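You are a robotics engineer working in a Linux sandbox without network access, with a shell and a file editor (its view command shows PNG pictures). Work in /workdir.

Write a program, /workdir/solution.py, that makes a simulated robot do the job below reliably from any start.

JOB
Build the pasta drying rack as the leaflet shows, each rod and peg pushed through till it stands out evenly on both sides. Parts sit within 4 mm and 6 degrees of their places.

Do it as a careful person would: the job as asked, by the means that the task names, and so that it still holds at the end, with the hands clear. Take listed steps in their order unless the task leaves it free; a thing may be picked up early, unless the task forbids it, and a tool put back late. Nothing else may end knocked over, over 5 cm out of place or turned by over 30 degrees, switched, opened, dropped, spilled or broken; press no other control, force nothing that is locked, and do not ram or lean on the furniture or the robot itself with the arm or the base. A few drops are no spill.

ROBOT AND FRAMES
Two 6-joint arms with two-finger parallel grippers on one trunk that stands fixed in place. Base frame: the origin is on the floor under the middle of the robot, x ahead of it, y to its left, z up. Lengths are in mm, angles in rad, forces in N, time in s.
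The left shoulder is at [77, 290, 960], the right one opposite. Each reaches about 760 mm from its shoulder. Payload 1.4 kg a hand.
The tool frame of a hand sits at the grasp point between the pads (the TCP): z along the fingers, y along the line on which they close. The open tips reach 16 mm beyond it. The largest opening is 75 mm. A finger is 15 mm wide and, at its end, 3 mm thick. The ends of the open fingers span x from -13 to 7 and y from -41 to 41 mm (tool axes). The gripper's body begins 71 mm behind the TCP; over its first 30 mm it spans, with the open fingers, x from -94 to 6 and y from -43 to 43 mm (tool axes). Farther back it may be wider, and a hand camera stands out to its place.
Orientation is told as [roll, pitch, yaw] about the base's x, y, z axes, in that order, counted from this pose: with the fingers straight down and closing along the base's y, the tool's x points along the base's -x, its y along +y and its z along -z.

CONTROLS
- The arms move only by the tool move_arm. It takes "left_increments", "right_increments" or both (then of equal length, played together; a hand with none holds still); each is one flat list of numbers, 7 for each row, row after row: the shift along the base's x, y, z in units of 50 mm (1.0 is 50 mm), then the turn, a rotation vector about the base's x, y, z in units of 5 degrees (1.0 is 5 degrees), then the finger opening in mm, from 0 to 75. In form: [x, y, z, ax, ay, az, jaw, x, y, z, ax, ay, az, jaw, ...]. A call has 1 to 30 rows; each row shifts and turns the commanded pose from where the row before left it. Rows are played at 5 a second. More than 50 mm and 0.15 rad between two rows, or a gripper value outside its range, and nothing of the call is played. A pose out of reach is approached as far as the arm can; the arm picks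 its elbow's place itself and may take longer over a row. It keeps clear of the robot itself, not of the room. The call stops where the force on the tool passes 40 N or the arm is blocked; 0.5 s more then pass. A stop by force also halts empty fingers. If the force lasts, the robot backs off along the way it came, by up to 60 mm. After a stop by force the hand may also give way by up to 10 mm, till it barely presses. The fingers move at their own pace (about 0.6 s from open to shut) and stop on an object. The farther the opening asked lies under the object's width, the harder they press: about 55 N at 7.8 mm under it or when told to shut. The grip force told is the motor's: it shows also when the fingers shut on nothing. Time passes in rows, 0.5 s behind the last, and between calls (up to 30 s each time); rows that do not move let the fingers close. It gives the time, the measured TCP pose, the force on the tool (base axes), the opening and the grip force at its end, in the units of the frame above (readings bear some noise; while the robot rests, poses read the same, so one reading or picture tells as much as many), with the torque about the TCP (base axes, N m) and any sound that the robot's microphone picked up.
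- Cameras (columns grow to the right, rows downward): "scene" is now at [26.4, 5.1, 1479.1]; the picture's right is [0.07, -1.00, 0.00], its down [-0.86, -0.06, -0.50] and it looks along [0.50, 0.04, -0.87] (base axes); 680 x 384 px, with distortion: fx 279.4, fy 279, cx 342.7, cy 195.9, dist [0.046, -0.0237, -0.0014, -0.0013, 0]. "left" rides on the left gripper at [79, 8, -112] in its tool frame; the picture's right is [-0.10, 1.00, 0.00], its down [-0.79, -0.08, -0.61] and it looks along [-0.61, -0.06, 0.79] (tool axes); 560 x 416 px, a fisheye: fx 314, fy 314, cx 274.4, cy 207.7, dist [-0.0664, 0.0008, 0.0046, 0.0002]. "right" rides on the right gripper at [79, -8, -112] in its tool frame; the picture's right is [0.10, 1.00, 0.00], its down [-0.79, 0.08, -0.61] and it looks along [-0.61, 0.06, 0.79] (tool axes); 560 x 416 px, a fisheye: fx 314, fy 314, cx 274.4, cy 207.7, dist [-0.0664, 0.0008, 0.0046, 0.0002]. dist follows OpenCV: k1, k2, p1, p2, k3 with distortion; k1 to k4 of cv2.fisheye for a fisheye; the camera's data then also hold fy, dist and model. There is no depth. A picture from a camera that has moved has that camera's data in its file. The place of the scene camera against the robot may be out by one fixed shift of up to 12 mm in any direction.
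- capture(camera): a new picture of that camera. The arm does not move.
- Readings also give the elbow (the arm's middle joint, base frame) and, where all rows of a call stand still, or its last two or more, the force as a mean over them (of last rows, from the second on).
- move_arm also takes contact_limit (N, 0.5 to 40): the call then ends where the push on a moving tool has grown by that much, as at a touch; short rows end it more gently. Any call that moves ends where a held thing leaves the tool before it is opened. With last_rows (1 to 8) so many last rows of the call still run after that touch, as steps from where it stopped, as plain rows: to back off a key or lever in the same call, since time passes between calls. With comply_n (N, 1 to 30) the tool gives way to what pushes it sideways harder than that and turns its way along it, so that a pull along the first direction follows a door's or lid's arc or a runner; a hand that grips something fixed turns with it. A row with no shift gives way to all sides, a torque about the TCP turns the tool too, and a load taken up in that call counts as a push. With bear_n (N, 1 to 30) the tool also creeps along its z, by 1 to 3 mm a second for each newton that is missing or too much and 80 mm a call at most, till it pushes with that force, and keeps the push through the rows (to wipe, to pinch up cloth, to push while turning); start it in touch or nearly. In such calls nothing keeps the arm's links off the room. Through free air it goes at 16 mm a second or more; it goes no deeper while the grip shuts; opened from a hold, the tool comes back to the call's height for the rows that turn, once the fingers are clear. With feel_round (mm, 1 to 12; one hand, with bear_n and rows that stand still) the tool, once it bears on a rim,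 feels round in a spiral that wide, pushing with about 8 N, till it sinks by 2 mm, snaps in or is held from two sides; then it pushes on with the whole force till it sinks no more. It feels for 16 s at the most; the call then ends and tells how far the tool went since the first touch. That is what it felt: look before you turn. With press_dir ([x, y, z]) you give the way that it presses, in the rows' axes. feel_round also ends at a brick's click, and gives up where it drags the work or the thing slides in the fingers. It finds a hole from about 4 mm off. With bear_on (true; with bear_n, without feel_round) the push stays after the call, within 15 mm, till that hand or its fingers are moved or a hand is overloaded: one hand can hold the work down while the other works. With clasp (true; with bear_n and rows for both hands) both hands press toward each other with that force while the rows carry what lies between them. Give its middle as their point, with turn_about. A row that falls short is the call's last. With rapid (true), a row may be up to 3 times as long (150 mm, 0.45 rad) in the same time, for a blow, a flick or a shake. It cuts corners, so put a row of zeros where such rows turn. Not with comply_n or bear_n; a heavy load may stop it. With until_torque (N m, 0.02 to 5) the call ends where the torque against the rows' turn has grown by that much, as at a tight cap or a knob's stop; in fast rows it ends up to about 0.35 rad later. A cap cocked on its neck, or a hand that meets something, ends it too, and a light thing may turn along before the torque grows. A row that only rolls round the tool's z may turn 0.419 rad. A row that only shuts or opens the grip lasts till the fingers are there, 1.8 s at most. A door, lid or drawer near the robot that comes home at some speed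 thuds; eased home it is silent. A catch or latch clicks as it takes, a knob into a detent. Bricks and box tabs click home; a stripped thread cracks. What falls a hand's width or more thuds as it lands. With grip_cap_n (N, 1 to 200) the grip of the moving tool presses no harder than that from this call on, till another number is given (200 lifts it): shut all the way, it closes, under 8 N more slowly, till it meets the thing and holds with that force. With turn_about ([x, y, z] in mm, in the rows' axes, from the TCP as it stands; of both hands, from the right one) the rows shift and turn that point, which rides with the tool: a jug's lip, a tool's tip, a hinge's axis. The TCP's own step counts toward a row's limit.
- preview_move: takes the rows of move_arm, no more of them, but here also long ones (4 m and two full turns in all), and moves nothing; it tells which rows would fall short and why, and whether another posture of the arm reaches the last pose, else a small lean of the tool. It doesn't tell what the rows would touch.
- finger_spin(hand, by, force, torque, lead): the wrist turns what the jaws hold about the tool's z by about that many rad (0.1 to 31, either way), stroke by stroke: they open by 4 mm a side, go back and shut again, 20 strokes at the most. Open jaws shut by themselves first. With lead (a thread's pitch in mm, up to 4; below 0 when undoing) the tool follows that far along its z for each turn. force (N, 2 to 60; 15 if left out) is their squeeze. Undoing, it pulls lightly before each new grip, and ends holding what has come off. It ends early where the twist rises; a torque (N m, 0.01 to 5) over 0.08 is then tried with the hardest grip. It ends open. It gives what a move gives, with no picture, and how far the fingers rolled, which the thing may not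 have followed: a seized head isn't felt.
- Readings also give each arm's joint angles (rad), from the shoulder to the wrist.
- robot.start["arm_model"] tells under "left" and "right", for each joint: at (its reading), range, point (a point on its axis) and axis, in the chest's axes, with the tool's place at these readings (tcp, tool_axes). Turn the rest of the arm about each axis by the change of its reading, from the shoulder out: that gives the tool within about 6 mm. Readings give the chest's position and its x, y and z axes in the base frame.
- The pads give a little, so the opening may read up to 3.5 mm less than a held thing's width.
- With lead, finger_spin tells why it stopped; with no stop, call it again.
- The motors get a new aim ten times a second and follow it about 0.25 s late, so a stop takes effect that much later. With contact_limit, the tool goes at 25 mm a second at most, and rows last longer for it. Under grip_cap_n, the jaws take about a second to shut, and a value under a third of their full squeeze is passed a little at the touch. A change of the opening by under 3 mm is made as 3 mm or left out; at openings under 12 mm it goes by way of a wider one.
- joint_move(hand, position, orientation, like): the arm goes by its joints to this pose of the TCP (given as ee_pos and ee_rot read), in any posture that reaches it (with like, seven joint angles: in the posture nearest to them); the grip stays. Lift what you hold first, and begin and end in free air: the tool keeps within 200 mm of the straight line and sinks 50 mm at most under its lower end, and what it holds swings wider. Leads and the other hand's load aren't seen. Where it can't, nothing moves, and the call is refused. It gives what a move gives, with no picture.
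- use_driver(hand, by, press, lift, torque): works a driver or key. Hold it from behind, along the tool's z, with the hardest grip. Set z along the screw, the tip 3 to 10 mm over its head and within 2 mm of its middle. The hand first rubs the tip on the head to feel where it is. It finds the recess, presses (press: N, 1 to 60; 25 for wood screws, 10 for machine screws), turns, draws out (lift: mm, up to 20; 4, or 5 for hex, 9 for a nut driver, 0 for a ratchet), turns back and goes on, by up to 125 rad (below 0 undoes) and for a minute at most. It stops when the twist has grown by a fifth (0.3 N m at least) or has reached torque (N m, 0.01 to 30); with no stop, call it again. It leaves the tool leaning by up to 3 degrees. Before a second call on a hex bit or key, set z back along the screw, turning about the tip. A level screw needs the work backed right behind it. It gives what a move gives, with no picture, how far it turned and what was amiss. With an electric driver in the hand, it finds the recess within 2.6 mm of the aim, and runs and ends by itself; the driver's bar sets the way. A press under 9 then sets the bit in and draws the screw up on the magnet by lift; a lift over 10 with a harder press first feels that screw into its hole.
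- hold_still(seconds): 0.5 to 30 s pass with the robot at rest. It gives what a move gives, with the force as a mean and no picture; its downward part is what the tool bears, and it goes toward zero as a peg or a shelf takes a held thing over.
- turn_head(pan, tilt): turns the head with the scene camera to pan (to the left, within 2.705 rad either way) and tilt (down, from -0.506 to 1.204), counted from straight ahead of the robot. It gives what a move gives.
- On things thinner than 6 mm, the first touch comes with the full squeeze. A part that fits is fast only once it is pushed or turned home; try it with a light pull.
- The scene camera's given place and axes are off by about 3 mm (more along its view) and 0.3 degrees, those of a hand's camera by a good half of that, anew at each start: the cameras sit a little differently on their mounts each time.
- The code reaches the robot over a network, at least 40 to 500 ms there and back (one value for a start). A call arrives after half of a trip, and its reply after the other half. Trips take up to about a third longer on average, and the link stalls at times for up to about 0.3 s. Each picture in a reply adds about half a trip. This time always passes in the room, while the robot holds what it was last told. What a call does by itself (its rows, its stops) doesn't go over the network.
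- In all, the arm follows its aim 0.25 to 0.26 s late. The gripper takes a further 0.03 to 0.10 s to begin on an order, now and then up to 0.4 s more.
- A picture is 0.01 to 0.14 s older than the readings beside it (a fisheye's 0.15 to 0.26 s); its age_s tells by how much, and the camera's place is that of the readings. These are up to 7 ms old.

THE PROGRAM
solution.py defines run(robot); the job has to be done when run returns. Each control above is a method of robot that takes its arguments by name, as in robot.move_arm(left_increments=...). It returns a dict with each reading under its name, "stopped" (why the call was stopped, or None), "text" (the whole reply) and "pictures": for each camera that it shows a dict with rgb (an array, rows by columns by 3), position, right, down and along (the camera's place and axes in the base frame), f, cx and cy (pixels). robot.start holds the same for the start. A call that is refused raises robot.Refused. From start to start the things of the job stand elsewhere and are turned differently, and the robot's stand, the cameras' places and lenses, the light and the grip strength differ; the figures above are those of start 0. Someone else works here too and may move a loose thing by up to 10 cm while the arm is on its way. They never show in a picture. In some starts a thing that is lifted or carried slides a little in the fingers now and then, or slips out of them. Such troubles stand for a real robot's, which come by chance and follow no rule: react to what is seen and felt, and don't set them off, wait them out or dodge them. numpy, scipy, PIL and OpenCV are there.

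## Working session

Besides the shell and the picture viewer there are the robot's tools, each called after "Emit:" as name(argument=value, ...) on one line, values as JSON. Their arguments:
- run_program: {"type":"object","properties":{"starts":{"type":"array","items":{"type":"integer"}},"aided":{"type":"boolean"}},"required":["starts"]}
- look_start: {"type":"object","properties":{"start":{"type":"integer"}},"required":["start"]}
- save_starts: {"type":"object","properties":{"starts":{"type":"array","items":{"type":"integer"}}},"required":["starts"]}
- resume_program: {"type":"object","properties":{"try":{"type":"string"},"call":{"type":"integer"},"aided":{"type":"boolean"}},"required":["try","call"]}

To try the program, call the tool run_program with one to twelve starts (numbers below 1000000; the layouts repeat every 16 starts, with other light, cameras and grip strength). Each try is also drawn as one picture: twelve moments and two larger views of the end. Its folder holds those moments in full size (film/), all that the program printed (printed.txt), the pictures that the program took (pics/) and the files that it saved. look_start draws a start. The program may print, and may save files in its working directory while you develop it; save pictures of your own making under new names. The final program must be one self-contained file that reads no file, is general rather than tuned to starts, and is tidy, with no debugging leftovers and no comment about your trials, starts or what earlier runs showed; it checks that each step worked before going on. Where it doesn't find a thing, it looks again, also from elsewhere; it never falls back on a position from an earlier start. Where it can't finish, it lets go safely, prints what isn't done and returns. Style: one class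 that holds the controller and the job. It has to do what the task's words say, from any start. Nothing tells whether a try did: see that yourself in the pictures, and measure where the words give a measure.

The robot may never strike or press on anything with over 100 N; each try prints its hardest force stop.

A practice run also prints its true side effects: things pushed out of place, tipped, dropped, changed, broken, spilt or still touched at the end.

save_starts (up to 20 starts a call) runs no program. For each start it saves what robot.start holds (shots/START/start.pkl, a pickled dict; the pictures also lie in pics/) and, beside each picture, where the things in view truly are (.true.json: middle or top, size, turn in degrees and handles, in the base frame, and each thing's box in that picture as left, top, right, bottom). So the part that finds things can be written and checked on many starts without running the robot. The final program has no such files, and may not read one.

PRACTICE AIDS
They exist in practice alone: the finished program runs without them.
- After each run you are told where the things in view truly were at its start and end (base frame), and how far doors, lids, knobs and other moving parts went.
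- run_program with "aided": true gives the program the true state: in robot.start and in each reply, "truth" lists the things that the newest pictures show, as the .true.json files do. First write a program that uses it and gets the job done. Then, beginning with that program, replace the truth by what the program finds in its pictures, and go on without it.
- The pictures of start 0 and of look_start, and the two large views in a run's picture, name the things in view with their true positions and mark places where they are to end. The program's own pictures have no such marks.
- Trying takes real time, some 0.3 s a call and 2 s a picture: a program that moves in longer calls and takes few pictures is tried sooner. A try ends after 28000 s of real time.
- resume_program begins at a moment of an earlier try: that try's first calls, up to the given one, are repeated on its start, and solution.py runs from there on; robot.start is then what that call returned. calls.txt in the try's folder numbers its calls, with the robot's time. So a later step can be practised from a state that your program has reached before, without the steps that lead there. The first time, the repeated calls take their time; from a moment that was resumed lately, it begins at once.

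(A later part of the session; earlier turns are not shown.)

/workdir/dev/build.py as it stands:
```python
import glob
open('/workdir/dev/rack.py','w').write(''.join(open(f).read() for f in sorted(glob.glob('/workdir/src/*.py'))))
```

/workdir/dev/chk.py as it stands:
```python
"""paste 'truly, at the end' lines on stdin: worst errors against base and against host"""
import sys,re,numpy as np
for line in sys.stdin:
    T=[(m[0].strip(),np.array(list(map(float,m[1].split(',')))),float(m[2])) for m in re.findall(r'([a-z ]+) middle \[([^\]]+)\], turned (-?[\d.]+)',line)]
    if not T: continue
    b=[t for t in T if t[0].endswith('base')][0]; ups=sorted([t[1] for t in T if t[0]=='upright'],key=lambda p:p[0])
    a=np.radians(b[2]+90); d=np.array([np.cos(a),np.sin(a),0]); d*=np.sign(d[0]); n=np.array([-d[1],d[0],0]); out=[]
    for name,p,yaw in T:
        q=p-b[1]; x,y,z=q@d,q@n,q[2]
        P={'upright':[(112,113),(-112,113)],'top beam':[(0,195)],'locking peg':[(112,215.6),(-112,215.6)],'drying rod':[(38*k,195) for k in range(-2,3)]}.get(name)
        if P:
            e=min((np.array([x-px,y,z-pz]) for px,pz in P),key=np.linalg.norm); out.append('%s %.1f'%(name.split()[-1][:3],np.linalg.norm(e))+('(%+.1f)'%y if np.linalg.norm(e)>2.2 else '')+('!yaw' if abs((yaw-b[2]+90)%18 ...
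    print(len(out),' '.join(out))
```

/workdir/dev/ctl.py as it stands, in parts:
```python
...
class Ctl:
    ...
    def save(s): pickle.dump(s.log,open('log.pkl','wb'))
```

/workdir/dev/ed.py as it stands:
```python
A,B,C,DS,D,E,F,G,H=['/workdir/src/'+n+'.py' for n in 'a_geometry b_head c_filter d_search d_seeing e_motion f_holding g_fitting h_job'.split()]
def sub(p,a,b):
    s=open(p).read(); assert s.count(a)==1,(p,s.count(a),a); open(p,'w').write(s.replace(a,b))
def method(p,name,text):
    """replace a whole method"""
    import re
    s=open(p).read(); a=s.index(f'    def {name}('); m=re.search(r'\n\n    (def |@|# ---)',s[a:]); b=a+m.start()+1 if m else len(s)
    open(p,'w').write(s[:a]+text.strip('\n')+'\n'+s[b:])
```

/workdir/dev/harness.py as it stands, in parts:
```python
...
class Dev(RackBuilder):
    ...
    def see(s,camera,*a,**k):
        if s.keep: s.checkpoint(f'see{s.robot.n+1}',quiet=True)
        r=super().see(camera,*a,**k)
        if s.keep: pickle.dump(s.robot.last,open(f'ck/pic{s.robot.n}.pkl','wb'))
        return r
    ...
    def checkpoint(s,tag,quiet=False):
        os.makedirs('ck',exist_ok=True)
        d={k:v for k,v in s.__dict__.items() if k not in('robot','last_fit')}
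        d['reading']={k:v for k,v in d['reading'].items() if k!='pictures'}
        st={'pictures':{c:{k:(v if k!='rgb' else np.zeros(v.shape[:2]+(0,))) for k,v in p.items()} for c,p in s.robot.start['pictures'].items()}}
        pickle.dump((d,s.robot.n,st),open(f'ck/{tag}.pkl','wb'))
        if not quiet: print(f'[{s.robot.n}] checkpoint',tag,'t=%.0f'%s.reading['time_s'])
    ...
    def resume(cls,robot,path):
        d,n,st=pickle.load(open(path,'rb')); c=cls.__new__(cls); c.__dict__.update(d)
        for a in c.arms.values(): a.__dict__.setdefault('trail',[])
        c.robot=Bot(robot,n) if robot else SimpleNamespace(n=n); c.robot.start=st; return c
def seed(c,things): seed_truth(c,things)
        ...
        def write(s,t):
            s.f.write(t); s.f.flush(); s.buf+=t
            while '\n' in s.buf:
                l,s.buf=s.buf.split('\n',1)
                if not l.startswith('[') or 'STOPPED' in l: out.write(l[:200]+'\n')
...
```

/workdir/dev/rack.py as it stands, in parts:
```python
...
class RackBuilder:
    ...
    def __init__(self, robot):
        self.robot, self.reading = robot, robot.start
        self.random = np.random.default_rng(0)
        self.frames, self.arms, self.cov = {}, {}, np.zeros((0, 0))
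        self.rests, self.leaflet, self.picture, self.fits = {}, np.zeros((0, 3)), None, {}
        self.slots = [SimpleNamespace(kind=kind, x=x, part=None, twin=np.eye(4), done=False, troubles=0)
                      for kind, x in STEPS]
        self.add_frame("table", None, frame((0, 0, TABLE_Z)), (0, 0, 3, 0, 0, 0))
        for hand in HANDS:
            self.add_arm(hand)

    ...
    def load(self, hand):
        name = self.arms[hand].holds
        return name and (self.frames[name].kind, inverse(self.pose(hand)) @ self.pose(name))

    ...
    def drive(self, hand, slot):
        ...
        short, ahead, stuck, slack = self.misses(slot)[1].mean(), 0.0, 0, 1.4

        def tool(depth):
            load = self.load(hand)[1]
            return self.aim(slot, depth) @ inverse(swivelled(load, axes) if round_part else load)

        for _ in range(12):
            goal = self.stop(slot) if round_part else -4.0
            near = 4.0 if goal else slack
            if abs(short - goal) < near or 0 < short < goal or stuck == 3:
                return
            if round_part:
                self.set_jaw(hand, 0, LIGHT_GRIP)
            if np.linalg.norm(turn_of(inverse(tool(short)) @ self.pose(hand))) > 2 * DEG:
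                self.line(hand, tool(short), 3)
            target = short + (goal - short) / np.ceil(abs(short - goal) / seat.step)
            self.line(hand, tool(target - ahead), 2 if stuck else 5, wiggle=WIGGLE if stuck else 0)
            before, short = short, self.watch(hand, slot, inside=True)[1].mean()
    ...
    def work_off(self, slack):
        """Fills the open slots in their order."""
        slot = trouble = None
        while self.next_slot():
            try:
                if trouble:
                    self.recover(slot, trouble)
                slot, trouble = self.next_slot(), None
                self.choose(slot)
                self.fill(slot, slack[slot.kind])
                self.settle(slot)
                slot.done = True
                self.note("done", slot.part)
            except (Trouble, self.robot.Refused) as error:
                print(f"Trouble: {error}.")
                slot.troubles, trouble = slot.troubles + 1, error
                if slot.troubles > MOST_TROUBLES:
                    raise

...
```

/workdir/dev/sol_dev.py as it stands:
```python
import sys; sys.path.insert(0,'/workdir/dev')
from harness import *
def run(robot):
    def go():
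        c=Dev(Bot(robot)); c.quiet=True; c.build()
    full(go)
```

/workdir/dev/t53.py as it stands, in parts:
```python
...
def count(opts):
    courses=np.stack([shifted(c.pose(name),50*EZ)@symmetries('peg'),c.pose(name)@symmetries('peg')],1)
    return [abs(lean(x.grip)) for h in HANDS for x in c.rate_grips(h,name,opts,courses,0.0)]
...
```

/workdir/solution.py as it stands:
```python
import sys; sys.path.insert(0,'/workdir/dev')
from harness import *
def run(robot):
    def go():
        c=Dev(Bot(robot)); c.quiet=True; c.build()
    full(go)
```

```bash
cd /workdir/dev; awk -F'[][]' '($2>=84 && $2<=135) || ($2>=165 && $2<=213)' ../runs/043_start101/log.txt | cut -c1-200 | head -90
```

```text
[86] tip upright 1 [-2.55  6.32  0.36] [1.35 0.62 0.05] [0.27 0.26 0.23]
[89] tip upright 1 [ 2.17 -2.58  0.97] [-0.53 -0.06  0.36] [0.26 0.26 0.23]
[92] tip upright 1 [-0.4  -0.07 -2.89] [-0.06  0.14  0.01] [0.27 0.28 0.21]
[95] tip upright 1 [ -0.09   0.32 -10.92] [-0.15 -0.05  0.04] [0.39 0.4  0.23]
[98] tip upright 1 [  0.16  -0.14 -19.56] [-0.23 -0.19  0.01] [0.22 0.23 0.29]
[98] drive -4.0 0.0 0.4383046993937114
[101] tip upright 1 [  0.16  -0.13 -19.66] [-0.13 -0.19 -0.16] [0.21 0.22 0.29]
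[101] drive -4.0 3.106813289575598 0.33744116716319184
[104] tip upright 1 [  0.05  -0.09 -19.63] [-0.05 -0.03 -0.68] [0.23 0.22 0.3 ]
[104] drive -4.0 6.143022106589832 0.37309663903246815
[107] tip upright 1 [  0.02   0.   -15.79] [0.27 0.1  0.1 ] [0.25 0.24 0.34]
[110] tip upright 1 [  0.07  -0.18 -19.59] [-0.34 -0.08 -0.3 ] [0.23 0.22 0.32]
[110] drive -4.0 0.0 0.41275240104371846
[113] tip upright 1 [  0.05  -0.19 -19.51] [-0.35 -0.03 -0.47] [0.23 0.21 0.3 ]
[113] drive -4.0 3.088926680730603 0.4940370026968992
[116] tip upright 1 [  0.1   -0.12 -19.4 ] [-0.59 -0.07 -0.66] [0.24 0.21 0.31]
[116] drive -4.0 6.234752582618432 0.601267654132073
[119] tip upright 1 [  0.02   0.03 -15.43] [ 0.08  0.1  -0.08] [0.27 0.23 0.34]
[122] tip upright 1 [  0.01  -0.2  -19.46] [-0.47 -0.07 -0.12] [0.24 0.21 0.34]
[122] drive -4.0 0.0 0.5360307634989425
[125] tip upright 1 [  0.03  -0.21 -19.26] [-0.92 -0.05 -0.66] [0.24 0.21 0.32]
[125] drive -4.0 3.1752215344492596 0.7376957830670676
[128] tip upright 1 [ -0.05  -0.22 -19.34] [-0.57 -0.24 -0.69] [0.24 0.21 0.32]
[128] drive -4.0 6.491608582596207 0.6579993443999825
[131] tip upright 1 [ -0.15   0.13 -17.61] [ 0.28 -0.02 -0.  ] [0.26 0.21 0.33]
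[133] tip upright 1 [ -0.15   0.13 -17.61] [ 0.28 -0.02 -0.  ] [0.26 0.21 0.33]
[134] inspect upright 1 [] [   0.99 1016.04    0.  ]
[135] inspect upright 1 [] [  0.92 668.5    0.  ]
[135] tip upright 1 [ -0.24   0.08 -19.47] [-0.11  0.18 -0.16] [0.25 0.21 0.35]
[135] DONE upright 1 t=232 real=160
[135] tip beam [ -25.49  171.07 -245.33] [  -1.9   271.12 -245.48] [  0.26  -0.1  -26.53] [1.55 1.08 0.89] [0.79 0.52 0.46]
[166] sight ['beam', 'upright 1'] [] [0.13 0.21 0.22]
[169] tip beam [ 1.33 -3.35  1.42] [ 1.35 -0.99  3.17] [ 0.2   0.44 -0.6 ] [0.29 0.19 0.24] [0.14 0.23 0.25]
[172] tip beam [ 0.01 -0.46 -3.03] [ 0.02 -0.87 -1.67] [0.02 0.35 0.11] [0.32 0.19 0.22] [0.13 0.22 0.19]
[175] tip beam [ -0.66  -0.19 -11.71] [ -0.66  -0.16 -11.02] [ 0.12  0.18 -0.01] [0.55 0.23 0.32] [0.14 0.21 0.2 ]
[178] tip beam [ -0.12   0.19 -25.52] [ -0.12   0.28 -25.02] [ 0.11  0.13 -0.02] [0.34 0.21 0.34] [0.14 0.19 0.19]
[178] drive 27.09182392769344 0.0 28.72963111598333
[181] tip beam [  0.25   0.03 -39.37] [  0.26   0.33 -41.6 ] [-0.42 -0.57 -0.08] [0.33 0.2  0.31] [0.11 0.17 0.22]
[181] drive 12.364815557991665 1.1464650318029235 13.51759029675186
[184] tip beam [  0.83  -0.09 -52.88] [  0.84   0.19 -54.04] [-0.04 -0.3  -0.07] [0.31 0.19 0.32] [0.1  0.16 0.24]
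[184] drive -4.000000000000002 1.95340734893506 0.53928027004772
[187] tip beam [  0.9   -0.04 -52.11] [  0.91   0.25 -54.37] [ 0.05 -0.58 -0.07] [0.31 0.18 0.3 ] [0.1  0.15 0.19]
[187] drive -4.0 5.130903537968465 0.7596601335527904
[190] tip beam [  1.18  -0.2  -52.13] [  1.18  -0.1  -53.28] [-0.35 -0.29 -0.03] [0.31 0.19 0.32] [0.1  0.15 0.19]
[193] tip beam [  1.54   0.03 -51.3 ] [  1.55  -0.06 -53.69] [ 0.03 -0.61  0.02] [0.32 0.2  0.36] [0.1  0.15 0.2 ]
[193] drive -4.0 0.0 1.5067266982495404
[196] tip beam [  1.58   0.27 -51.25] [  1.6   -0.17 -54.08] [ 0.22 -0.72  0.11] [0.31 0.19 0.36] [0.1  0.15 0.19]
[196] drive -4.0 3.854708688774678 1.3376412310530945
[199] tip beam [  1.66  -0.06 -50.94] [  1.68  -0.82 -53.81] [-0.63 -0.74  0.19] [0.32 0.19 0.36] [0.1  0.15 0.19]
[202] tip beam [  1.63   0.09 -51.05] [  1.65  -0.95 -54.08] [-0.18 -0.78  0.26] [0.31 0.19 0.35] [0.11 0.16 0.23]
[202] drive -4.0 0.0 1.4321801158799987
[205] tip beam [  1.59   0.23 -50.98] [  1.61  -0.69 -54.08] [ 0.15 -0.79  0.24] [0.31 0.19 0.33] [0.11 0.15 0.2 ]
[205] drive -4.0 3.8025260811159987 1.4723861724339216
[208] tip beam [  1.68  -0.05 -50.67] [  1.7   -1.09 -53.77] [-0.51 -0.79  0.26] [0.32 0.19 0.33] [0.1  0.15 0.2 ]
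[211] tip beam [  1.68  -0.05 -50.67] [  1.7   -1.09 -53.77] [-0.51 -0.79  0.26] [0.32 0.19 0.33] [0.1  0.15 0.2 ]
[212] inspect beam [] [  0.9  833.16   0.  ]
[213] inspect beam [] [  0.94 836.49   0.  ]
[213] tip beam [  0.38   0.04 -54.2 ] [  0.38  -0.54 -54.62] [-0.28 -0.11  0.15] [0.3  0.19 0.29] [0.13 0.17 0.14]
[213] DONE beam t=365 real=259
[213] tip peg 0 [ -73.42 -161.95 -207.85] [  0.36   0.08 -26.25] [1.56 0.65 0.66]
```

```bash
cd /workdir/dev; python - <<'E'
import glob,re
for f in sorted(glob.glob('/workdir/runs/0[34]*/log.txt')):
    seq=[];out=[];last=''
    for l in open(f):
        m=re.match(r'\[\d+\] drive (\S+) (\S+) (\S+)',l)
        if m and abs(float(m[1])+4)<.01: seq.append(float(m[3]))
        if ' tip ' in l: last=l
        if 'DONE upright' in l or 'DONE beam' in l:
            z=[20*('upright' in l)+54*('beam' in l)+float(x.split()[2]) for x in re.findall(r'\[([^\]]+)\]',last)[1:2+('beam' in l)]]
            if seq: out.append('%s %s|%.1f>%s'%('B' if 'beam' in l else 'U',' '.join('%.1f'%s for s in seq[:3]),seq[-1],'/'.join('%.1f'%v for v in z))+('*%d'%len(seq) if len(seq)>9 else ''))
            seq=[]
    print(f.split('/')[3][:3]+f.split('/')[3][9:],'  '.join(out))
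E
```

```text
03548 U 0.8|0.8>-0.0  U 0.1|0.1>0.2  B -0.0|-0.0>0.2/-0.0
03551 U 0.5|0.5>-1.0  U 1.1|1.1>-0.3  B 0.5|0.5>-0.4/-0.1
03555 U 0.4|0.4>0.5  U 1.3|1.3>1.2  B 0.3|0.3>-0.2/0.2
03556 U 0.3|0.3>0.4  U 0.5|0.5>0.3  B 0.5|0.5>-0.5/0.2
03655 U 0.6|0.6>0.3  U 0.7|0.7>0.5  B -0.5|-0.5>-0.6/0.0
03658 U 0.4|0.4>0.2  U 0.6|0.6>0.4
03659 U 0.6|0.6>0.7  U 0.4|0.4>0.2  B 2.5|2.5>1.1/-0.3
03660 U 0.4|0.4>0.6  U 0.6|0.6>0.4  B 1.9|1.9>-0.4/0.1
03759 U 0.1 0.0 -0.0|-0.0>0.3  U -0.3|-0.3>-0.1  B 0.4 -0.2|-0.2>-0.4/-0.2
03761 U 0.3 0.3 0.3|0.7>0.8  U 0.5 0.5 0.5|0.9>0.9  B -0.2|-0.2>-0.0/-0.7
03762 U 1.0 1.2 1.2|1.5>1.5  U 1.2 1.3 1.3|1.3>1.1  B -0.1|-0.1>-0.1/-0.6
03763 U 0.3 0.3 0.2|0.8>0.7  U 0.8 0.7 0.7|0.5>0.3  B 0.1 -0.3|-0.3>-0.5/0.0
04161 U 0.6 0.3 0.2|0.2>0.8  B 0.7 0.8 0.7|1.0>0.8/0.4
043101 U -0.2|-0.2>1.1  U 0.4 0.3 0.4|0.7>0.5  B 0.5 0.8 1.5|1.5>-0.2/-0.6
043103 U 0.0 -0.0|-0.0>0.3  U 1.1 0.9 1.0|-0.0>-0.1  B -0.1|-0.1>-0.3/-0.3
```

```bash
cd /workdir; grep -n "def drive" -A34 src_036/g_fitting.py
```

```text
179:    def drive(self, hand, slot):
180-        """Pushes a held part on along its hole, till it is as far as the grip allows or sticks for the third time.
181-        Rods and pegs bind unless the grip is light and the pads stay in line with the hole."""
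182-        seat, round_part, axes = SEATS[slot.kind], slot.kind in ROUND, self.load(hand)[1][:3, :3]
183-        short, ahead, stuck, slack = self.misses(slot)[1].mean(), 0.0, 0, 1.4
184-
185-        def tool(depth):
186-            load = self.load(hand)[1]
187-            return self.aim(slot, depth) @ inverse(swivelled(load, axes) if round_part else load)
188-
189-        for _ in range(12):
190-            goal = self.stop(slot) if round_part else -4.0
191-            near = 6.0 if goal else slack
192-            if abs(short - goal) < near or 0 < short < goal or stuck == 3:
193-                return
194-            if round_part:
195-                self.set_jaw(hand, 0, LIGHT_GRIP)
196-            if np.linalg.norm(turn_of(inverse(tool(short)) @ self.pose(hand))) > 2 * DEG:
197-                self.line(hand, tool(short), 3)
198-            target = short + (goal - short) / np.ceil(abs(short - goal) / seat.step)
199-            self.line(hand, tool(target - ahead), 2 if stuck else 5, wiggle=WIGGLE if stuck else 0)
200-            before, short = short, self.watch(hand, slot, inside=True)[1].mean()
201-            self.note("drive", target, ahead, short)
202-            if short - target + ahead > (9 if before - short < 0.4 * (before - target) else 14) and short > goal + near:
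203-                self.line(hand, tool(min(short + 6, seat.deep - 8)), 5)
204-                short, ahead, stuck = self.watch(hand, slot, inside=True)[1].mean(), 0.0, stuck + 1
205-            elif (short - goal) * (before - goal) < 0:
206-                ahead, slack = -0.6 * ahead, 2.1
207-            else:
208-                ahead = np.clip(ahead + 0.7 * (short - target), -6, 8)
209-
210-    def inspect(self, slot):
211-        """Looks how far a part that no hand holds has gone in: from where the hands are, then from other places."""
212-        seat, name, hosts, ends, seen = SEATS[slot.kind], slot.part, self.hosts(slot), 0.0, False
213-        hands = sorted(HANDS, key=lambda hand: np.linalg.norm(self.pose(hand)[:3, 3] - self.pose(name)[:3, 3]))
```

```bash
cd /workdir/dev; awk -F'[][]' '($2>=262 && $2<=288) || ($2>=635 && $2<=640)' ../runs/043_start101/log.txt | cut -c1-200 | head -60; python chk.py <<'E'
rack base middle [451.0, -37.0, 751.0], turned -69.0 degrees; top beam middle [450.0, -37.0, 946.0], turned -69.0 degrees; upright middle [555.0, 3.0, 864.0], turned -69.0 degrees; locking peg middle [557.0, 1.0, 966.0], turned -68.0 degrees; upright middle [346.0, -77.0, 864.0], turned -69.0 degrees; locking peg middle [346.0, -76.0, 966.0], turned -68.0 degrees; drying rod middle [522.0, -10.0, 945.0], turned -69.0 degrees; drying rod middle [450.0, -37.0, 945.0], turned -69.0 degrees; drying rod middle [487.0, -24.0, 945.0], turned -69.0 degrees; drying rod middle [415.0, -49.0, 945.0], turned -69.0 degrees; drying rod middle [380.0, -65.0, 945.0], turned -69.0 degrees
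E
```

```text
[265] tip peg 0 [-0.07 14.77  0.13] [ 2.19 -0.34 -3.12] [0.18 0.69 0.49]
[265] drive 16.767445013137042 0.0 31.231974077445287
[268] tip peg 0 [-0.31 14.99  0.27] [0.56 0.3  0.79] [0.19 0.7  0.41]
[270] see left pe0:0.57/53
[271] see right bem:0.93/1006 up0:0.76/373 pe0:0.69/175
[271] tip peg 0 [-0.49 33.67  0.79] [0.91 0.19 1.  ] [0.3  0.29 0.94]
[271] drive 15.507221538730498 0.0 12.33411126892885
[273] see left pe0:0.49/56
[274] tip peg 0 [ 0.38 37.29  0.8 ] [ 1.82 -0.23 -1.26] [0.18 0.29 0.69]
[274] drive 0.0 -2.221177188861153 8.70916384547941
[276] see left pe0:0.63/67
[277] tip peg 0 [-0.7  51.23  0.69] [0.67 0.6  0.61] [0.17 0.24 0.74]
[277] drive 0.0 3.8752375029744335 -5.228126385594976
[279] see left pe0:0.47/62
[280] tip peg 0 [-1.35 51.3   1.38] [1.06 0.01 1.25] [0.23 0.44 1.04]
[280] drive 0.0 -2.32514250178466 -5.304564621819438
[282] see left pe0:0.42/56
[284] see left pe0:0.55/53
[284] tip peg 0 [-0.69 44.17  1.25] [ 2.2  -0.26  0.33] [0.16 0.23 0.66]
[284] drive 0.0 -6.0 1.8255271661215033
[284] tip peg 0 [-0.69 44.17  1.25] [ 2.2  -0.26  0.33] [0.16 0.23 0.66]
[286] tip peg 0 [-0.68 44.17  1.25] [ 2.2  -0.02  0.33] [0.16 0.23 0.66]
[287] inspect peg 0 [] [ 0.73 83.08 18.88]
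[288] inspect peg 0 [] [  0.95 154.15  16.6 ]
[288] tip peg 0 [-1.07 44.28  1.24] [ 2.23 -0.01  0.94] [0.21 0.29 0.77]
[288] DONE peg 0 t=508 real=358
[288] tip peg 1 [ 189.76 -181.27 -207.18] [  0.2    0.05 -26.77] [3.08 3.55 4.19]
[635] inspect peg 0 [] [ 0.91 80.16  7.25]
[636] see left bae:0.99/605 bem:0.93/582 ro1:0.75/284 ro2:0.75/210 pe1:0.39/52
[636] inspect peg 0 [] [0. 0. 0.]
[638] inspect peg 0 [] [  0.84 107.95  25.31]
[638] tip peg 0 [-0.5  43.73 -0.09] [ 0.76 -0.    0.13] [0.45 0.36 0.26]
[638] DONE peg 0 t=1182 real=860
[638] tip peg 1 [-0.85 47.3  -0.52] [ 0.45 -0.    0.62] [0.12 0.1  0.09]
[639] inspect peg 1 [] [ 1.   44.21  6.85]
[640] inspect peg 1 [] [ 1.   35.15 17.3 ]
[640] tip peg 1 [-0.35 47.3  -0.77] [-0.53  0.    0.26] [0.72 0.36 0.48]
[640] DONE peg 1 t=1182 real=862
[640] tip rod 2 [  0.38 149.11   0.03] [ 0.23 -0.   -0.19] [0.1  0.1  0.07]
10 bea 1.0 upr 0.6 peg 2.6(-2.5) upr 0.5 peg 1.4 rod 1.0 rod 1.4 rod 1.3 rod 2.0 rod 1.3
```

```bash
cd /workdir/dev; export OMP_NUM_THREADS=1 OPENBLAS_NUM_THREADS=1
python - <<'E'
from ed import *
sub(G,'''            near = 4.0 if goal else slack
''','''            near = (4.0 if goal else slack) if round_part else 5.5
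''')
E
python build.py; cp sol_dev.py ../solution.py
```

```text
(no output)
```

Emit:
run_program(starts=[104,105,106,107,108,109])

```text
start 104: the program ran to its end; ended at 1433 s after 618 calls; force stops 0; side effects: none; picture: runs/044_start104/film.png
truly, at the start (base frame, mm): rack base middle [546.0, -106.0, 751.0], turned -98.0 degrees; top beam middle [532.0, 42.0, 754.0], turned -89.0 degrees; upright middle [591.0, 138.0, 751.0], turned -8.0 degrees; locking peg middle [660.0, -319.0, 761.0], turned -90.0 degrees; upright middle [566.0, 251.0, 751.0], turned -12.0 degrees; locking peg middle [700.0, -319.0, 761.0], turned -90.0 degrees; drying rod middle [373.0, -391.0, 762.0], turned -100.0 degrees; drying rod middle [410.0, -398.0, 762.0], turned -100.0 degrees; drying rod middle [448.0, -404.0, 762.0], turned -100.0 degrees; drying rod middle [485.0, -411.0, 762.0], turned -100.0 degrees; drying rod middle [522.0, -418.0, 762.0], turned -100.0 degrees; rod rest middle [448.0, -404.0, 751.0], turned -100.0 degrees; peg rest middle [680.0, -319.0, 750.0], turned -90.0 degrees
truly, at the end (base frame, mm): rack base middle [546.0, -106.0, 751.0], turned -98.0 degrees; top beam middle [547.0, -105.0, 946.0], turned -98.0 degrees; upright middle [436.0, -89.0, 864.0], turned -98.0 degrees; locking peg middle [658.0, -120.0, 966.0], turned -97.0 degrees; upright middle [658.0, -122.0, 864.0], turned -98.0 degrees; locking peg middle [436.0, -88.0, 966.0], turned -99.0 degrees; drying rod middle [622.0, -118.0, 945.0], turned -99.0 degrees; drying rod middle [585.0, -110.0, 945.0], turned -99.0 degrees; drying rod middle [547.0, -105.0, 945.0], turned -98.0 degrees; drying rod middle [509.0, -99.0, 945.0], turned -98.0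 degrees; drying rod middle [472.0, -95.0, 945.0], turned -98.0 degrees; rod rest middle [447.0, -404.0, 751.0], turned -100.0 degrees
The rack is built.
real 1006 s

start 105: the program ran to its end; ended at 1325 s after 606 calls; force stops 0; side effects: none; picture: runs/044_start105/film.png
truly, at the start (base frame, mm): rack base middle [560.0, -60.0, 751.0], turned 85.0 degrees; top beam middle [577.0, 130.0, 754.0], turned -97.0 degrees; upright middle [558.0, 218.0, 751.0], turned 1.0 degrees; locking peg middle [702.0, -270.0, 761.0], turned -88.0 degrees; upright middle [536.0, 325.0, 751.0], turned 15.0 degrees; locking peg middle [742.0, -268.0, 761.0], turned -88.0 degrees; drying rod middle [436.0, -357.0, 762.0], turned -90.0 degrees; drying rod middle [474.0, -357.0, 762.0], turned -90.0 degrees; drying rod middle [512.0, -357.0, 762.0], turned -90.0 degrees; drying rod middle [550.0, -357.0, 762.0], turned -90.0 degrees; drying rod middle [588.0, -358.0, 762.0], turned -90.0 degrees; rod rest middle [512.0, -357.0, 751.0], turned -90.0 degrees
truly, at the end (base frame, mm): rack base middle [560.0, -60.0, 751.0], turned 85.0 degrees; top beam middle [560.0, -60.0, 946.0], turned -95.0 degrees; upright middle [448.0, -51.0, 864.0], turned -95.0 degrees; locking peg middle [448.0, -51.0, 966.0], turned -95.0 degrees; upright middle [671.0, -69.0, 864.0], turned -95.0 degrees; locking peg middle [672.0, -70.0, 966.0], turned -94.0 degrees; drying rod middle [636.0, -66.0, 945.0], turned -95.0 degrees; drying rod middle [598.0, -64.0, 945.0], turned -95.0 degrees; drying rod middle [560.0, -61.0, 945.0], turned -95.0 degrees; drying rod middle [522.0, -58.0, 945.0], turned -94.0 degrees; drying rod middle [484.0, -54.0, 945.0], turned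 -95.0 degrees; rod rest middle [512.0, -357.0, 751.0], turned -90.0 degrees
Trouble: the peg 0 cannot be reached in the expected place.
The rack is built.
real 966 s

start 106: the program ran to its end; ended at 1542 s after 670 calls; force stops 0; side effects: none; picture: runs/044_start106/film.png
truly, at the start (base frame, mm): rack base middle [550.0, -123.0, 751.0], turned 86.0 degrees; top beam middle [542.0, 11.0, 754.0], turned -86.0 degrees; upright middle [513.0, 102.0, 751.0], turned 14.0 degrees; locking peg middle [622.0, -337.0, 761.0], turned -94.0 degrees; upright middle [562.0, 245.0, 751.0], turned -7.0 degrees; locking peg middle [662.0, -340.0, 761.0], turned -94.0 degrees; drying rod middle [401.0, -367.0, 762.0], turned -90.0 degrees; drying rod middle [439.0, -367.0, 762.0], turned -90.0 degrees; drying rod middle [477.0, -367.0, 762.0], turned -90.0 degrees; drying rod middle [515.0, -366.0, 762.0], turned -90.0 degrees; drying rod middle [553.0, -366.0, 762.0], turned -90.0 degrees; rod rest middle [477.0, -367.0, 751.0], turned -90.0 degrees
truly, at the end (base frame, mm): rack base middle [550.0, -123.0, 751.0], turned 86.0 degrees; top beam middle [551.0, -123.0, 946.0], turned -94.0 degrees; upright middle [662.0, -131.0, 864.0], turned -94.0 degrees; locking peg middle [662.0, -130.0, 966.0], turned -94.0 degrees; upright middle [439.0, -115.0, 864.0], turned -94.0 degrees; locking peg middle [439.0, -116.0, 966.0], turned -94.0 degrees; drying rod middle [626.0, -128.0, 945.0], turned -94.0 degrees; drying rod middle [588.0, -125.0, 945.0], turned -94.0 degrees; drying rod middle [551.0, -122.0, 945.0], turned -94.0 degrees; drying rod middle [513.0, -120.0, 945.0], turned -94.0 degrees; drying rod middle [475.0, -117.0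, 946.0], turned -94.0 degrees; rod rest middle [477.0, -367.0, 751.0], turned -90.0 degrees
Trouble: the beam cannot be seen in the expected place.
Trouble: the beam cannot be seen in the expected place.
The rack is built.
real 1080 s

start 107: the program ran to its end; ended at 1405 s after 612 calls; force stops 0; side effects: stendi rod is still touched; picture: runs/044_start107/film.png
truly, at the start (base frame, mm): rack base middle [518.0, 61.0, 751.0], turned -86.0 degrees; top beam middle [554.0, 258.0, 754.0], turned -91.0 degrees; upright middle [565.0, 324.0, 751.0], turned 1.0 degrees; locking peg middle [610.0, -112.0, 761.0], turned -89.0 degrees; upright middle [642.0, 428.0, 751.0], turned 24.0 degrees; locking peg middle [650.0, -112.0, 761.0], turned -89.0 degrees; drying rod middle [357.0, -168.0, 762.0], turned -94.0 degrees; drying rod middle [395.0, -171.0, 762.0], turned -94.0 degrees; drying rod middle [433.0, -173.0, 762.0], turned -94.0 degrees; drying rod middle [471.0, -176.0, 762.0], turned -94.0 degrees; drying rod middle [509.0, -179.0, 762.0], turned -94.0 degrees; rod rest middle [433.0, -173.0, 751.0], turned -94.0 degrees
truly, at the end (base frame, mm): rack base middle [518.0, 61.0, 751.0], turned -86.0 degrees; top beam middle [518.0, 61.0, 946.0], turned -86.0 degrees; upright middle [630.0, 68.0, 864.0], turned -86.0 degrees; locking peg middle [630.0, 70.0, 966.0], turned -88.0 degrees; upright middle [406.0, 54.0, 864.0], turned -86.0 degrees; locking peg middle [406.0, 53.0, 966.0], turned -86.0 degrees; drying rod middle [593.0, 67.0, 945.0], turned -86.0 degrees; drying rod middle [556.0, 64.0, 945.0], turned -86.0 degrees; drying rod middle [519.0, 60.0, 945.0], turned -86.0 degrees; drying rod middle [485.0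, -10.0, 946.0], turned -86.0 degrees; drying rod middle [508.0, -179.0, 762.0], turned -94.0 degrees; rod rest middle [432.0, -173.0, 751.0], turned -94.0 degrees; peg rest middle [631.0, -112.0, 750.0], turned -90.0 degrees; leaflet middle [822.0, 24.0, 873.0], turned -91.0 degrees
Trouble: the beam cannot be seen in the expected place.
Trouble: the peg 1 cannot be seen in the expected place.
 33, in see
    r=super().see(camera,*a,**k)
  File "/workdir/dev/rack.py", line 1011, in see
    self.fits = self.fit_best(camera, names, wanted)
                ~~~~~~~~~~~~~^^^^^^^^^^^^^^^^^^^^^^^
  File "/workdir/dev/rack.py", line 1036, in fit_best
    step, fits = self.fit_picture(camera, self.picture, names)
                 ~~~~~~~~~~~~~~~~^^^^^^^^^^^^^^^^^^^^^^^^^^^^^
  File "/workdir/dev/rack.py", line 837, in fit_picture
    step = self.search_states(distances, edges, step)
  File "/workdir/dev/rack.py", line 792, in search_states
    _, sizes, modes = np.linalg.svd(flow @ root, full_matrices=False)
                      ~~~~~~~~~~~~~^^^^^^^^^^^^^^^^^^^^^^^^^^^^^^^^^^
    u, s, vh = gufunc(a, signature=signature)
               ~~~~~~^^^^^^^^^^^^^^^^^^^^^^^^
    raise LinAlgError("SVD did not converge")
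numpy.linalg.LinAlgError: SVD did not converge

real 1008 s

start 108: the program ran to its end; ended at 1236 s after 605 calls; force stops 0; side effects: none; picture: runs/044_start108/film.png
truly, at the start (base frame, mm): rack base middle [444.0, -52.0, 751.0], turned 108.0 degrees; top beam middle [424.0, 123.0, 754.0], turned -93.0 degrees; upright middle [488.0, 208.0, 751.0], turned -7.0 degrees; locking peg middle [546.0, -302.0, 761.0], turned -66.0 degrees; upright middle [413.0, 321.0, 751.0], turned 19.0 degrees; locking peg middle [582.0, -286.0, 761.0], turned -66.0 degrees; drying rod middle [312.0, -333.0, 762.0], turned -105.0 degrees; drying rod middle [349.0, -343.0, 762.0], turned -105.0 degrees; drying rod middle [386.0, -353.0, 762.0], turned -105.0 degrees; drying rod middle [422.0, -362.0, 762.0], turned -105.0 degrees; drying rod middle [459.0, -372.0, 762.0], turned -105.0 degrees; rod rest middle [386.0, -353.0, 751.0], turned -105.0 degrees; peg rest middle [564.0, -294.0, 750.0], turned -66.0 degrees
truly, at the end (base frame, mm): rack base middle [445.0, -53.0, 751.0], turned 107.0 degrees; top beam middle [445.0, -53.0, 946.0], turned -73.0 degrees; upright middle [337.0, -85.0, 864.0], turned -73.0 degrees; locking peg middle [551.0, -20.0, 966.0], turned 107.0 degrees; upright middle [552.0, -20.0, 864.0], turned -73.0 degrees; locking peg middle [338.0, -86.0, 966.0], turned 107.0 degrees; drying rod middle [517.0, -31.0, 945.0], turned -73.0 degrees; drying rod middle [482.0, -42.0, 945.0], turned -73.0 degrees; drying rod middle [444.0, -53.0, 945.0], turned -73.0 degrees; drying rod middle [408.0, -63.0, 945.0], turned -73.0 degrees; drying rod middle [371.0, -73.0, 945.0], turned -73.0 degrees; rod rest middle [385.0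, -352.0, 751.0], turned -105.0 degrees; peg rest middle [567.0, -293.0, 750.0], turned -66.0 degrees
Trouble: the beam cannot be seen in the expected place.
The rack is built.
real 904 s

start 109: the program ran to its end; ended at 1297 s after 609 calls; force stops 0; side effects: none; picture: runs/044_start109/film.png
truly, at the start (base frame, mm): rack base middle [582.0, -12.0, 751.0], turned 88.0 degrees; top beam middle [599.0, 158.0, 754.0], turned -76.0 degrees; upright middle [549.0, 269.0, 751.0], turned 1.0 degrees; locking peg middle [656.0, -194.0, 761.0], turned -89.0 degrees; upright middle [538.0, 353.0, 751.0], turned -3.0 degrees; locking peg middle [696.0, -193.0, 761.0], turned -89.0 degrees; drying rod middle [402.0, -238.0, 762.0], turned -98.0 degrees; drying rod middle [440.0, -243.0, 762.0], turned -98.0 degrees; drying rod middle [477.0, -248.0, 762.0], turned -98.0 degrees; drying rod middle [515.0, -254.0, 762.0], turned -98.0 degrees; drying rod middle [553.0, -259.0, 762.0], turned -98.0 degrees; rod rest middle [477.0, -248.0, 751.0], turned -98.0 degrees
truly, at the end (base frame, mm): rack base middle [582.0, -12.0, 751.0], turned 88.0 degrees; top beam middle [582.0, -12.0, 946.0], turned 88.0 degrees; upright middle [470.0, -9.0, 864.0], turned -92.0 degrees; locking peg middle [694.0, -15.0, 966.0], turned -92.0 degrees; upright middle [694.0, -15.0, 864.0], turned -92.0 degrees; locking peg middle [469.0, -9.0, 966.0], turned -92.0 degrees; drying rod middle [658.0, -14.0, 945.0], turned -92.0 degrees; drying rod middle [620.0, -13.0, 945.0], turned -92.0 degrees; drying rod middle [581.0, -12.0, 945.0], turned -92.0 degrees; drying rod middle [543.0, -11.0, 946.0], turned -92.0 degrees; drying rod middle [506.0,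 -9.0, 945.0], turned -92.0 degrees; rod rest middle [477.0, -248.0, 751.0], turned -98.0 degrees
The rack is built.
real 958 s
```

```bash
cd /workdir/dev; export OMP_NUM_THREADS=1 OPENBLAS_NUM_THREADS=1; cat refit.py; cat t51.py; grep -v "^ " ../runs/044_start107/log.txt | tail -12 | cut -c1-200; ls -t ../runs/044_start107/ck | head -3; for s in 106 107 108; do echo == $s; grep -B7 -A4 "Trouble: the \(beam\|peg\)" ../runs/044_start$s/log.txt | cut -c1-150; done
```

```text
"""python refit.py RUN N [wanted,..] [zoom cx cy half]: redo a see offline"""
from harness import *
import sys
def load(run,n):
    d=glob.glob(f'/workdir/runs/{run}*')[0]
    c=Dev.resume(None,f'{d}/ck/see{n}.pkl'); r=pickle.load(open(f'{d}/ck/pic{n}.pkl','rb'))
    cam=list(r['pictures'])[0]; c.picture=r['pictures'][cam]; c.keep=False
    return c,cam,r
if __name__=='__main__':
    os.chdir('/tmp')
    c,cam,r=load(sys.argv[1],int(sys.argv[2])); W=sys.argv[3].split(',') if len(sys.argv)>3 else []
    pic=c.picture; e=c.expected_edges(cam,pic,c.parts()); z=4
    a=overlay(c,cam,pic,z,(e,np.ones(len(e.pixels),bool),None))
    before={n:c.pose(n) for n in W}
    print(c.see(cam,W,fresh=False),{k:np.round(v,2) for k,v in c.fits.items() if v.length>20})
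    for n in W: print(n,offset(inverse(before[n])@c.pose(n))*(1,1,1,57,57,57))
    c.fit_picture(cam,pic,c.parts()); b=overlay(c,cam,pic,z)
    u,v=project(pic,carry(inverse(c.pose(cam+' camera')),c.pose(W[0])[:3,3])); u,v=(559-u)*z,(415-v)*z; H=int(sys.argv[4])*z if len(sys.argv)>4 else 90*z
    u,v=int(np.clip(u,H,560*z-H)),int(np.clip(v,H,416*z-H))
    mosaic([x[v-H:v+H,u-H:u+H] for x in (a,b)],2)
"""mosaic of overlays of several runs: t51.py RUN:n ..."""
import sys,glob,cv2,os
from util import mosaic
ims=[]
for a in sys.argv[1:]:
    d,n=a.split(':'); f=sorted(glob.glob(f'/workdir/runs/{d}*/ov/{int(n):03d}_*')); ims.append(cv2.imread(f[0])[:,:,::-1])
mosaic(ims,3 if len(ims)>4 else 2)
[591] tip rod 2 [-4.11 -4.11 -0.45] [0.01 0.32 0.29] [0.69 1.04 0.23]
[594] tip rod 2 [1.98 0.88 0.27] [-0.05 -0.35 -0.07] [0.75 1.1  0.23]
[596] see left bem:0.95/838 pe1:0.66/70
[597] tip rod 2 [-1.94  0.62 -1.04] [-0.24  0.29 -0.07] [0.76 1.11 0.22]
[600] tip rod 2 [ 4.58  0.47 -0.9 ] [ 0.05 -0.51 -0.45] [0.8  1.14 0.24]
[603] tip rod 2 [0.09 2.32 0.63] [-0.05  0.26  0.26] [0.82 1.17 0.23]
[606] tip rod 2 [-0.93 13.28  0.53] [0.04 0.22 0.12] [0.82 1.24 0.29]
[610] tip rod 2 [ 0.24 47.62  0.24] [ 0.27 -0.07 -0.12] [0.36 0.36 0.25]
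[610] drive 102.53681984565253 0.0 102.3838545608388
numpy.linalg.LinAlgError: SVD did not converge

real 1008 s
see612.pkl
pic610.pkl
see610.pkl
== 106
[131] tip upright 1 [ -0.25  -0.14 -19.45] [-0.04  0.09 -0.29] [0.24 0.27 0.35]
[132] inspect upright 1 [] [  0.93 688.02   0.  ]
[133] inspect upright 1 [] [  1.   552.55   0.  ]
[133] tip upright 1 [ -0.12  -0.19 -19.88] [-0.43 -0.27  0.01] [0.23 0.3  0.35]
[133] DONE upright 1 t=319 real=214
[133] tip beam [ -20.41  149.54 -245.86] [ -18.33  119.14 -245.88] [-0.04 -0.01  7.8 ] [1.71 0.37 1.3 ] [0.83 0.27 0.39]
[138] see right bae:0.99/559 bem:0.00/859
Trouble: the beam cannot be seen in the expected place.
[142] spots beam 0 [np.float64(0.88)]
[144] hints []
[145] tip beam [ -58.91  197.22 -246.32] [ -57.73  174.32 -245.89] [-0.24  0.1   5.87] [2.17 0.58 2.06] [1.45 0.58 1.29]
[151] grasp beam 25 [ 3.62  0.66 -0.77]
--
[153] closed beam 39.6
[159] see left bem:0.35/1037 up0:0.83/437
[159] sight ['beam', 'upright 0'] ['beam'] [2.83 2.13 5.53]
[161] see left bem:0.35/1038 up0:0.83/453
[161] sight ['beam', 'upright 0'] ['beam'] [3.41 2.25 7.6 ]
[163] see left bem:0.40/782 up0:0.80/510
[163] sight ['beam', 'upright 0'] ['beam'] [3.39 2.24 7.6 ]
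Trouble: the beam cannot be seen in the expected place.
[163] tip beam [ 0.43  3.43 27.87] [ 0.44  3.17 30.37] [0.61 0.64 0.06] [3.39 2.24 7.6 ] [3.35 1.77 5.28]
[168] tip beam [-0.47  4.36 27.84] [-0.44  3.2  31.3 ] [0.53 0.89 0.29] [0.69 0.72 0.4 ] [0.43 0.96 0.34]
[173] sight ['beam', 'upright 0'] [] [0.6  0.54 0.41]
[176] sight ['beam', 'upright 0'] [] [0.22 0.41 0.28]
== 107
[156] tip upright 1 [ -0.21   0.06 -20.2 ] [ 0.02  0.28 -0.2 ] [0.21 0.23 0.31]
[157] inspect upright 1 [] [  0.95 909.47   0.  ]
[158] inspect upright 1 [] [  0.9  615.29   0.  ]
[158] tip upright 1 [ -0.03   0.05 -20.14] [-0.17 -0.04  0.06] [0.2  0.27 0.3 ]
[158] DONE upright 1 t=360 real=255
[158] tip beam [  49.14  184.34 -245.56] [  50.02  204.14 -245.45] [ 0.12  0.02 -5.07] [3.   0.68 2.05] [0.98 0.35 0.3 ]
[164] see left bae:0.95/513 bem:0.23/846
Trouble: the beam cannot be seen in the expected place.
[166] spots beam 0 [np.float64(0.88)]
[168] hints []
[169] tip beam [   8.31  143.57 -246.19] [   9.64  167.94 -245.64] [ 0.12  0.13 -6.25] [2.16 0.54 1.74] [1.71 0.58 1.76]
[175] grasp beam 25 [ 0.13 -0.54 -0.61]
--
[343] see left up1:0.98/480 pe1:0.43/92
[345] see left up1:0.96/480 pe1:0.37/92
[347] see left bem:0.92/731 pe1:0.30/74
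[347] sight ['peg 1', 'upright 1'] ['peg 1'] [0.88 0.86 0.88]
[349] sight ['peg 1', 'upright 1'] [] [0.7  0.86 0.75]
[351] see left bae:0.98/434 bem:0.92/750 up0:0.94/415 up1:0.95/571 pe1:0.16/52
[351] sight ['peg 1', 'upright 1'] ['peg 1'] [0.7  0.86 0.75]
Trouble: the peg 1 cannot be seen in the expected place.
[351] tip peg 1 [-0.07 52.43  0.65] [ 0.92 -0.01  0.95] [0.7  0.86 0.75]
[355] see left bae:0.77/623 bem:0.94/749 up1:0.95/526 pe1:0.47/117
[357] tip peg 1 [ 1.17 50.91  1.93] [ 2.48  0.01 -0.58] [1.72 0.88 1.17]
[358] inspect peg 1 [] [0. 0. 0.]
== 108
[116] tip upright 1 [  0.22  -0.2  -19.25] [-0.02 -0.03  0.02] [0.21 0.24 0.28]
[117] inspect upright 1 [] [  0.89 862.67   0.  ]
[118] inspect upright 1 [] [  0.97 479.95   0.  ]
[118] tip upright 1 [  0.17  -0.21 -19.35] [-0.18 -0.22 -0.34] [0.22 0.24 0.31]
[118] DONE upright 1 t=254 real=169
[118] tip beam [  23.42  137.53 -246.  ] [  36.9   214.06 -245.87] [  0.24  -0.01 -19.98] [1.11 0.33 0.66] [1.05 0.28 0.32]
[124] see right bae:0.99/565 bem:0.29/777 up0:0.77/78
Trouble: the beam cannot be seen in the expected place.
[129] spots beam 0 [np.float64(0.88)]
[131] hints []
[132] tip beam [  36.82  183.11 -246.38] [  53.71  268.44 -246.15] [  0.09   0.04 -22.39] [1.86 0.62 1.57] [1.71 0.69 1.79]
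[137] grasp beam 25 [ 0.86 -1.59 -0.56]
```

```bash
cd /workdir/dev; export OMP_NUM_THREADS=1 OPENBLAS_NUM_THREADS=1; ls ../runs/044_start107/pics | tail -4; cat > t54.py <<'E'
from harness import *
import json
from PIL import Image
d='/workdir/runs/044_start107'
c=Dev.resume(None,d+'/ck/see612.pkl'); c.keep=False
f=glob.glob(d+'/pics/612_*.png')[0]; cam=f.split('_')[-1][:-4]
old=[pickle.load(open(d+'/ck/pic%d.pkl'%n,'rb'))['pictures'] for n in (609,610)]
pic=dict([p for p in old if cam in p][0][cam]); pic['rgb']=np.array(Image.open(f).convert('RGB'))
c.picture=pic; os.chdir('/tmp')
print(np.isfinite(c.cov).all(), np.linalg.eigvalsh(c.cov)[[0,-1]], c.cov.shape)
svd=np.linalg.svd
def spy(a,**k):
    try: return svd(a,**k)
    except Exception as e:
        print('FAIL',a.shape,np.isfinite(a).all(),np.abs(a).max()); np.save('/tmp/bad.npy',a); raise
np.linalg.svd=spy
print(c.see(cam,['rod 2','beam'],fresh=False),c.fits['rod 2'])
E
python t54.py 2>&1 | tail -5
```

```text
666_right.json
666_right.png
668_left.json
668_left.png
Traceback (most recent call last):
  File "/workdir/dev/t54.py", line 6, in <module>
    f=glob.glob(d+'/pics/612_*.png')[0]; cam=f.split('_')[-1][:-4]
      ~~~~~~~~~~~~~~~~~~~~~~~~~~~~~~^^^
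IndexError: list index out of range
```

```bash
cd /workdir/runs/044_start107; ls -lt --time-style=full-iso pics | head -12; ls pics | wc -l; tail -4 calls.txt; grep -c capture calls.txt; ls pics | grep png | tail -14
```

```text
total 91876
-rw-r--r-- 1 agent agent    272 1970-01-01 00:00:00.000000000 +0000 000_left.json
-rw-r--r-- 1 agent agent 288848 1970-01-01 00:00:00.000000000 +0000 000_left.png
-rw-r--r-- 1 agent agent    273 1970-01-01 00:00:00.000000000 +0000 000_right.json
-rw-r--r-- 1 agent agent 351130 1970-01-01 00:00:00.000000000 +0000 000_right.png
-rw-r--r-- 1 agent agent    271 1970-01-01 00:00:00.000000000 +0000 000_scene.json
-rw-r--r-- 1 agent agent 420402 1970-01-01 00:00:00.000000000 +0000 000_scene.png
-rw-r--r-- 1 agent agent    269 1970-01-01 00:00:00.000000000 +0000 002_scene.json
-rw-r--r-- 1 agent agent 418060 1970-01-01 00:00:00.000000000 +0000 002_scene.png
-rw-r--r-- 1 agent agent    269 1970-01-01 00:00:00.000000000 +0000 005_scene.json
-rw-r--r-- 1 agent agent 417474 1970-01-01 00:00:00.000000000 +0000 005_scene.png
-rw-r--r-- 1 agent agent    272 1970-01-01 00:00:00.000000000 +0000 009_left.json
554
609 1400.4 s capture
610 1401.2 s capture
611 1404.1 s move_arm
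612 1404.4 s capture
274
647_right.png
649_left.png
650_right.png
652_left.png
653_right.png
655_left.png
656_right.png
658_left.png
659_right.png
661_left.png
662_right.png
665_left.png
666_right.png
668_left.png
```

```bash
cd /workdir/dev; export OMP_NUM_THREADS=1 OPENBLAS_NUM_THREADS=1; sed -i 's/612_\*/668_*/' t54.py; python t54.py 2>&1 | tail -5
```

```text
    u, s, vh = gufunc(a, signature=signature)
               ~~~~~~^^^^^^^^^^^^^^^^^^^^^^^^
    raise LinAlgError("SVD did not converge")
numpy.linalg.LinAlgError: SVD did not converge
```

```bash
cd /workdir/dev; export OMP_NUM_THREADS=1 OPENBLAS_NUM_THREADS=1; python t54.py 2>&1 | grep -v "^ " | head; python - <<'E'
import numpy as np, scipy.linalg as sl
a=np.load('/tmp/bad.npy'); print(a.shape, np.isfinite(a).all())
print(sl.svd(a,full_matrices=False,lapack_driver='gesvd')[1][:16])
print(np.sqrt(np.linalg.eigvalsh(a.T@a)[::-1][:16]))
E
grep -n "linalg\.\(svd\|inv\|solve\|eig\)\|polyfit\|ConvexHull\|Rodrigues\|from_matrix" rack.py
```

```text
True [-0.   59.32] (126, 126)
FAIL (700, 126) True 2.8186307708270837
Traceback (most recent call last):
numpy.linalg.LinAlgError: SVD did not converge
(700, 126) True
[42.60170848 31.47034542 14.93071809  8.00135833  4.80043512  3.91162617
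  3.4374088   2.38645234  2.36212044  2.030356    1.83808718  1.65369682
  1.1344058   0.93797772  0.76851119  0.7462855 ]
[42.60170848 31.47034542 14.93071809  8.00135833  4.80043512  3.91162617
  3.4374088   2.38645234  2.36212044  2.030356    1.83808718  1.65369682
  1.1344058   0.93797772  0.76851119  0.7462855 ]
16:from scipy.spatial import ConvexHull
66:    return cv2.Rodrigues(np.asarray(vector, float))[0]
71:    return Rotation.from_matrix(matrix[:3, :3]).as_rotvec()
170:    u, _, v = np.linalg.svd(np.array([picture["right"], picture["down"], picture["along"]], float).T)
222:    return np.unique(ConvexHull(np.array(points, float)).equations.round(6), axis=0)
632:        gain = self.cov @ slope.T @ np.linalg.inv(slope @ self.cov @ slope.T + np.diag(noise ** 2))
789:        values, vectors = np.linalg.eigh(self.cov)
792:        _, sizes, modes = np.linalg.svd(flow @ root, full_matrices=False)
853:                cov = np.linalg.solve(np.eye(len(step)) + self.cov @ information, self.cov)
968:            line = np.polyfit(foot[:, 1], foot[:, 0], 1)
1105:            spread += np.linalg.inv(slope.T @ (weight[:, None] * slope) + np.eye(7) / 16)[:6, :6]
1116:        known, self.cov = np.linalg.inv(slope @ self.cov @ slope.T + np.eye(6) / 10), cov
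1128:                doubt = np.trace(np.linalg.inv(known + np.linalg.inv(spread))) + 0.03 * np.trace(spread[:3, :3])
```

```bash
cd /workdir/dev; export OMP_NUM_THREADS=1 OPENBLAS_NUM_THREADS=1
python - <<'E'
from ed import *
sub(C,'''        _, sizes, modes = np.linalg.svd(flow @ root, full_matrices=False)
        sizes = sizes / np.sqrt(count)
        basis = root @ modes[:np.clip((sizes > 0.4).sum(), 2, 14)].T
''','''        squares, modes = np.linalg.eigh((flow @ root).T @ (flow @ root) / count)
        sizes = np.sqrt(np.maximum(squares[::-1], 1e-9))
        basis = root @ modes[:, ::-1][:, :np.clip((sizes > 0.4).sum(), 2, 14)]
''')
sub(B,'''        self.random = np.random.default_rng(0)
''','''        self.faults = (Trouble, robot.Refused, ValueError, IndexError)  # the last two: a computation that fails
        self.random = np.random.default_rng(0)
''')
s=open(H).read(); assert s.count('(Trouble, self.robot.Refused)')==3; open(H,'w').write(s.replace('(Trouble, self.robot.Refused)','self.faults'))
sub('harness.py',"if k not in('robot','last_fit')","if k not in('robot','last_fit','faults')")
sub('harness.py',"c.robot.start=st; return c","c.robot.start=st; c.faults=(Trouble,robot.Refused) if robot else (Trouble,); return c")
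E
python build.py; python t54.py | tail -1;  awk -F'[][]' '($2>=150 && $2<=176)' ../runs/044_start106/log.txt | cut -c1-150;  python t51.py 044_start106:155 044_start106:159 044_start106:163 044_start106:168; ls ../runs/044_start106/ov | sed -n '/^15/p;/^16/p' | tr '\n' ' '
```

```text
[] Match(share=np.float64(0.8231150942688357), length=np.float64(308.4221070352712), ends=np.float64(0.0))
[151] grasp beam 25 [ 3.62  0.66 -0.77]
[152] grasp beam 0 [ 1.11 -1.28  0.61]
[153] closed beam 39.6
[159] see left bem:0.35/1037 up0:0.83/437
[159] sight ['beam', 'upright 0'] ['beam'] [2.83 2.13 5.53]
[161] see left bem:0.35/1038 up0:0.83/453
[161] sight ['beam', 'upright 0'] ['beam'] [3.41 2.25 7.6 ]
[163] see left bem:0.40/782 up0:0.80/510
[163] sight ['beam', 'upright 0'] ['beam'] [3.39 2.24 7.6 ]
[163] tip beam [ 0.43  3.43 27.87] [ 0.44  3.17 30.37] [0.61 0.64 0.06] [3.39 2.24 7.6 ] [3.35 1.77 5.28]
[168] tip beam [-0.47  4.36 27.84] [-0.44  3.2  31.3 ] [0.53 0.89 0.29] [0.69 0.72 0.4 ] [0.43 0.96 0.34]
[173] sight ['beam', 'upright 0'] [] [0.6  0.54 0.41]
[176] sight ['beam', 'upright 0'] [] [0.22 0.41 0.28]
151_right.jpg 156_right.jpg 159_left.jpg 161_left.jpg 163_left.jpg 166_left.jpg Traceback (most recent call last):
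  File "/workdir/dev/t51.py", line 6, in <module>
    d,n=a.split(':'); f=sorted(glob.glob(f'/workdir/runs/{d}*/ov/{int(n):03d}_*')); ims.append(cv2.imread(f[0])[:,:,::-1])
                                                                                                          ~^^^
IndexError: list index out of range
```

```bash
cd /workdir/dev; export OMP_NUM_THREADS=1 OPENBLAS_NUM_THREADS=1; python t51.py 044_start106:156 044_start106:159 044_start106:163 044_start106:166
```

```text
(no output)
```

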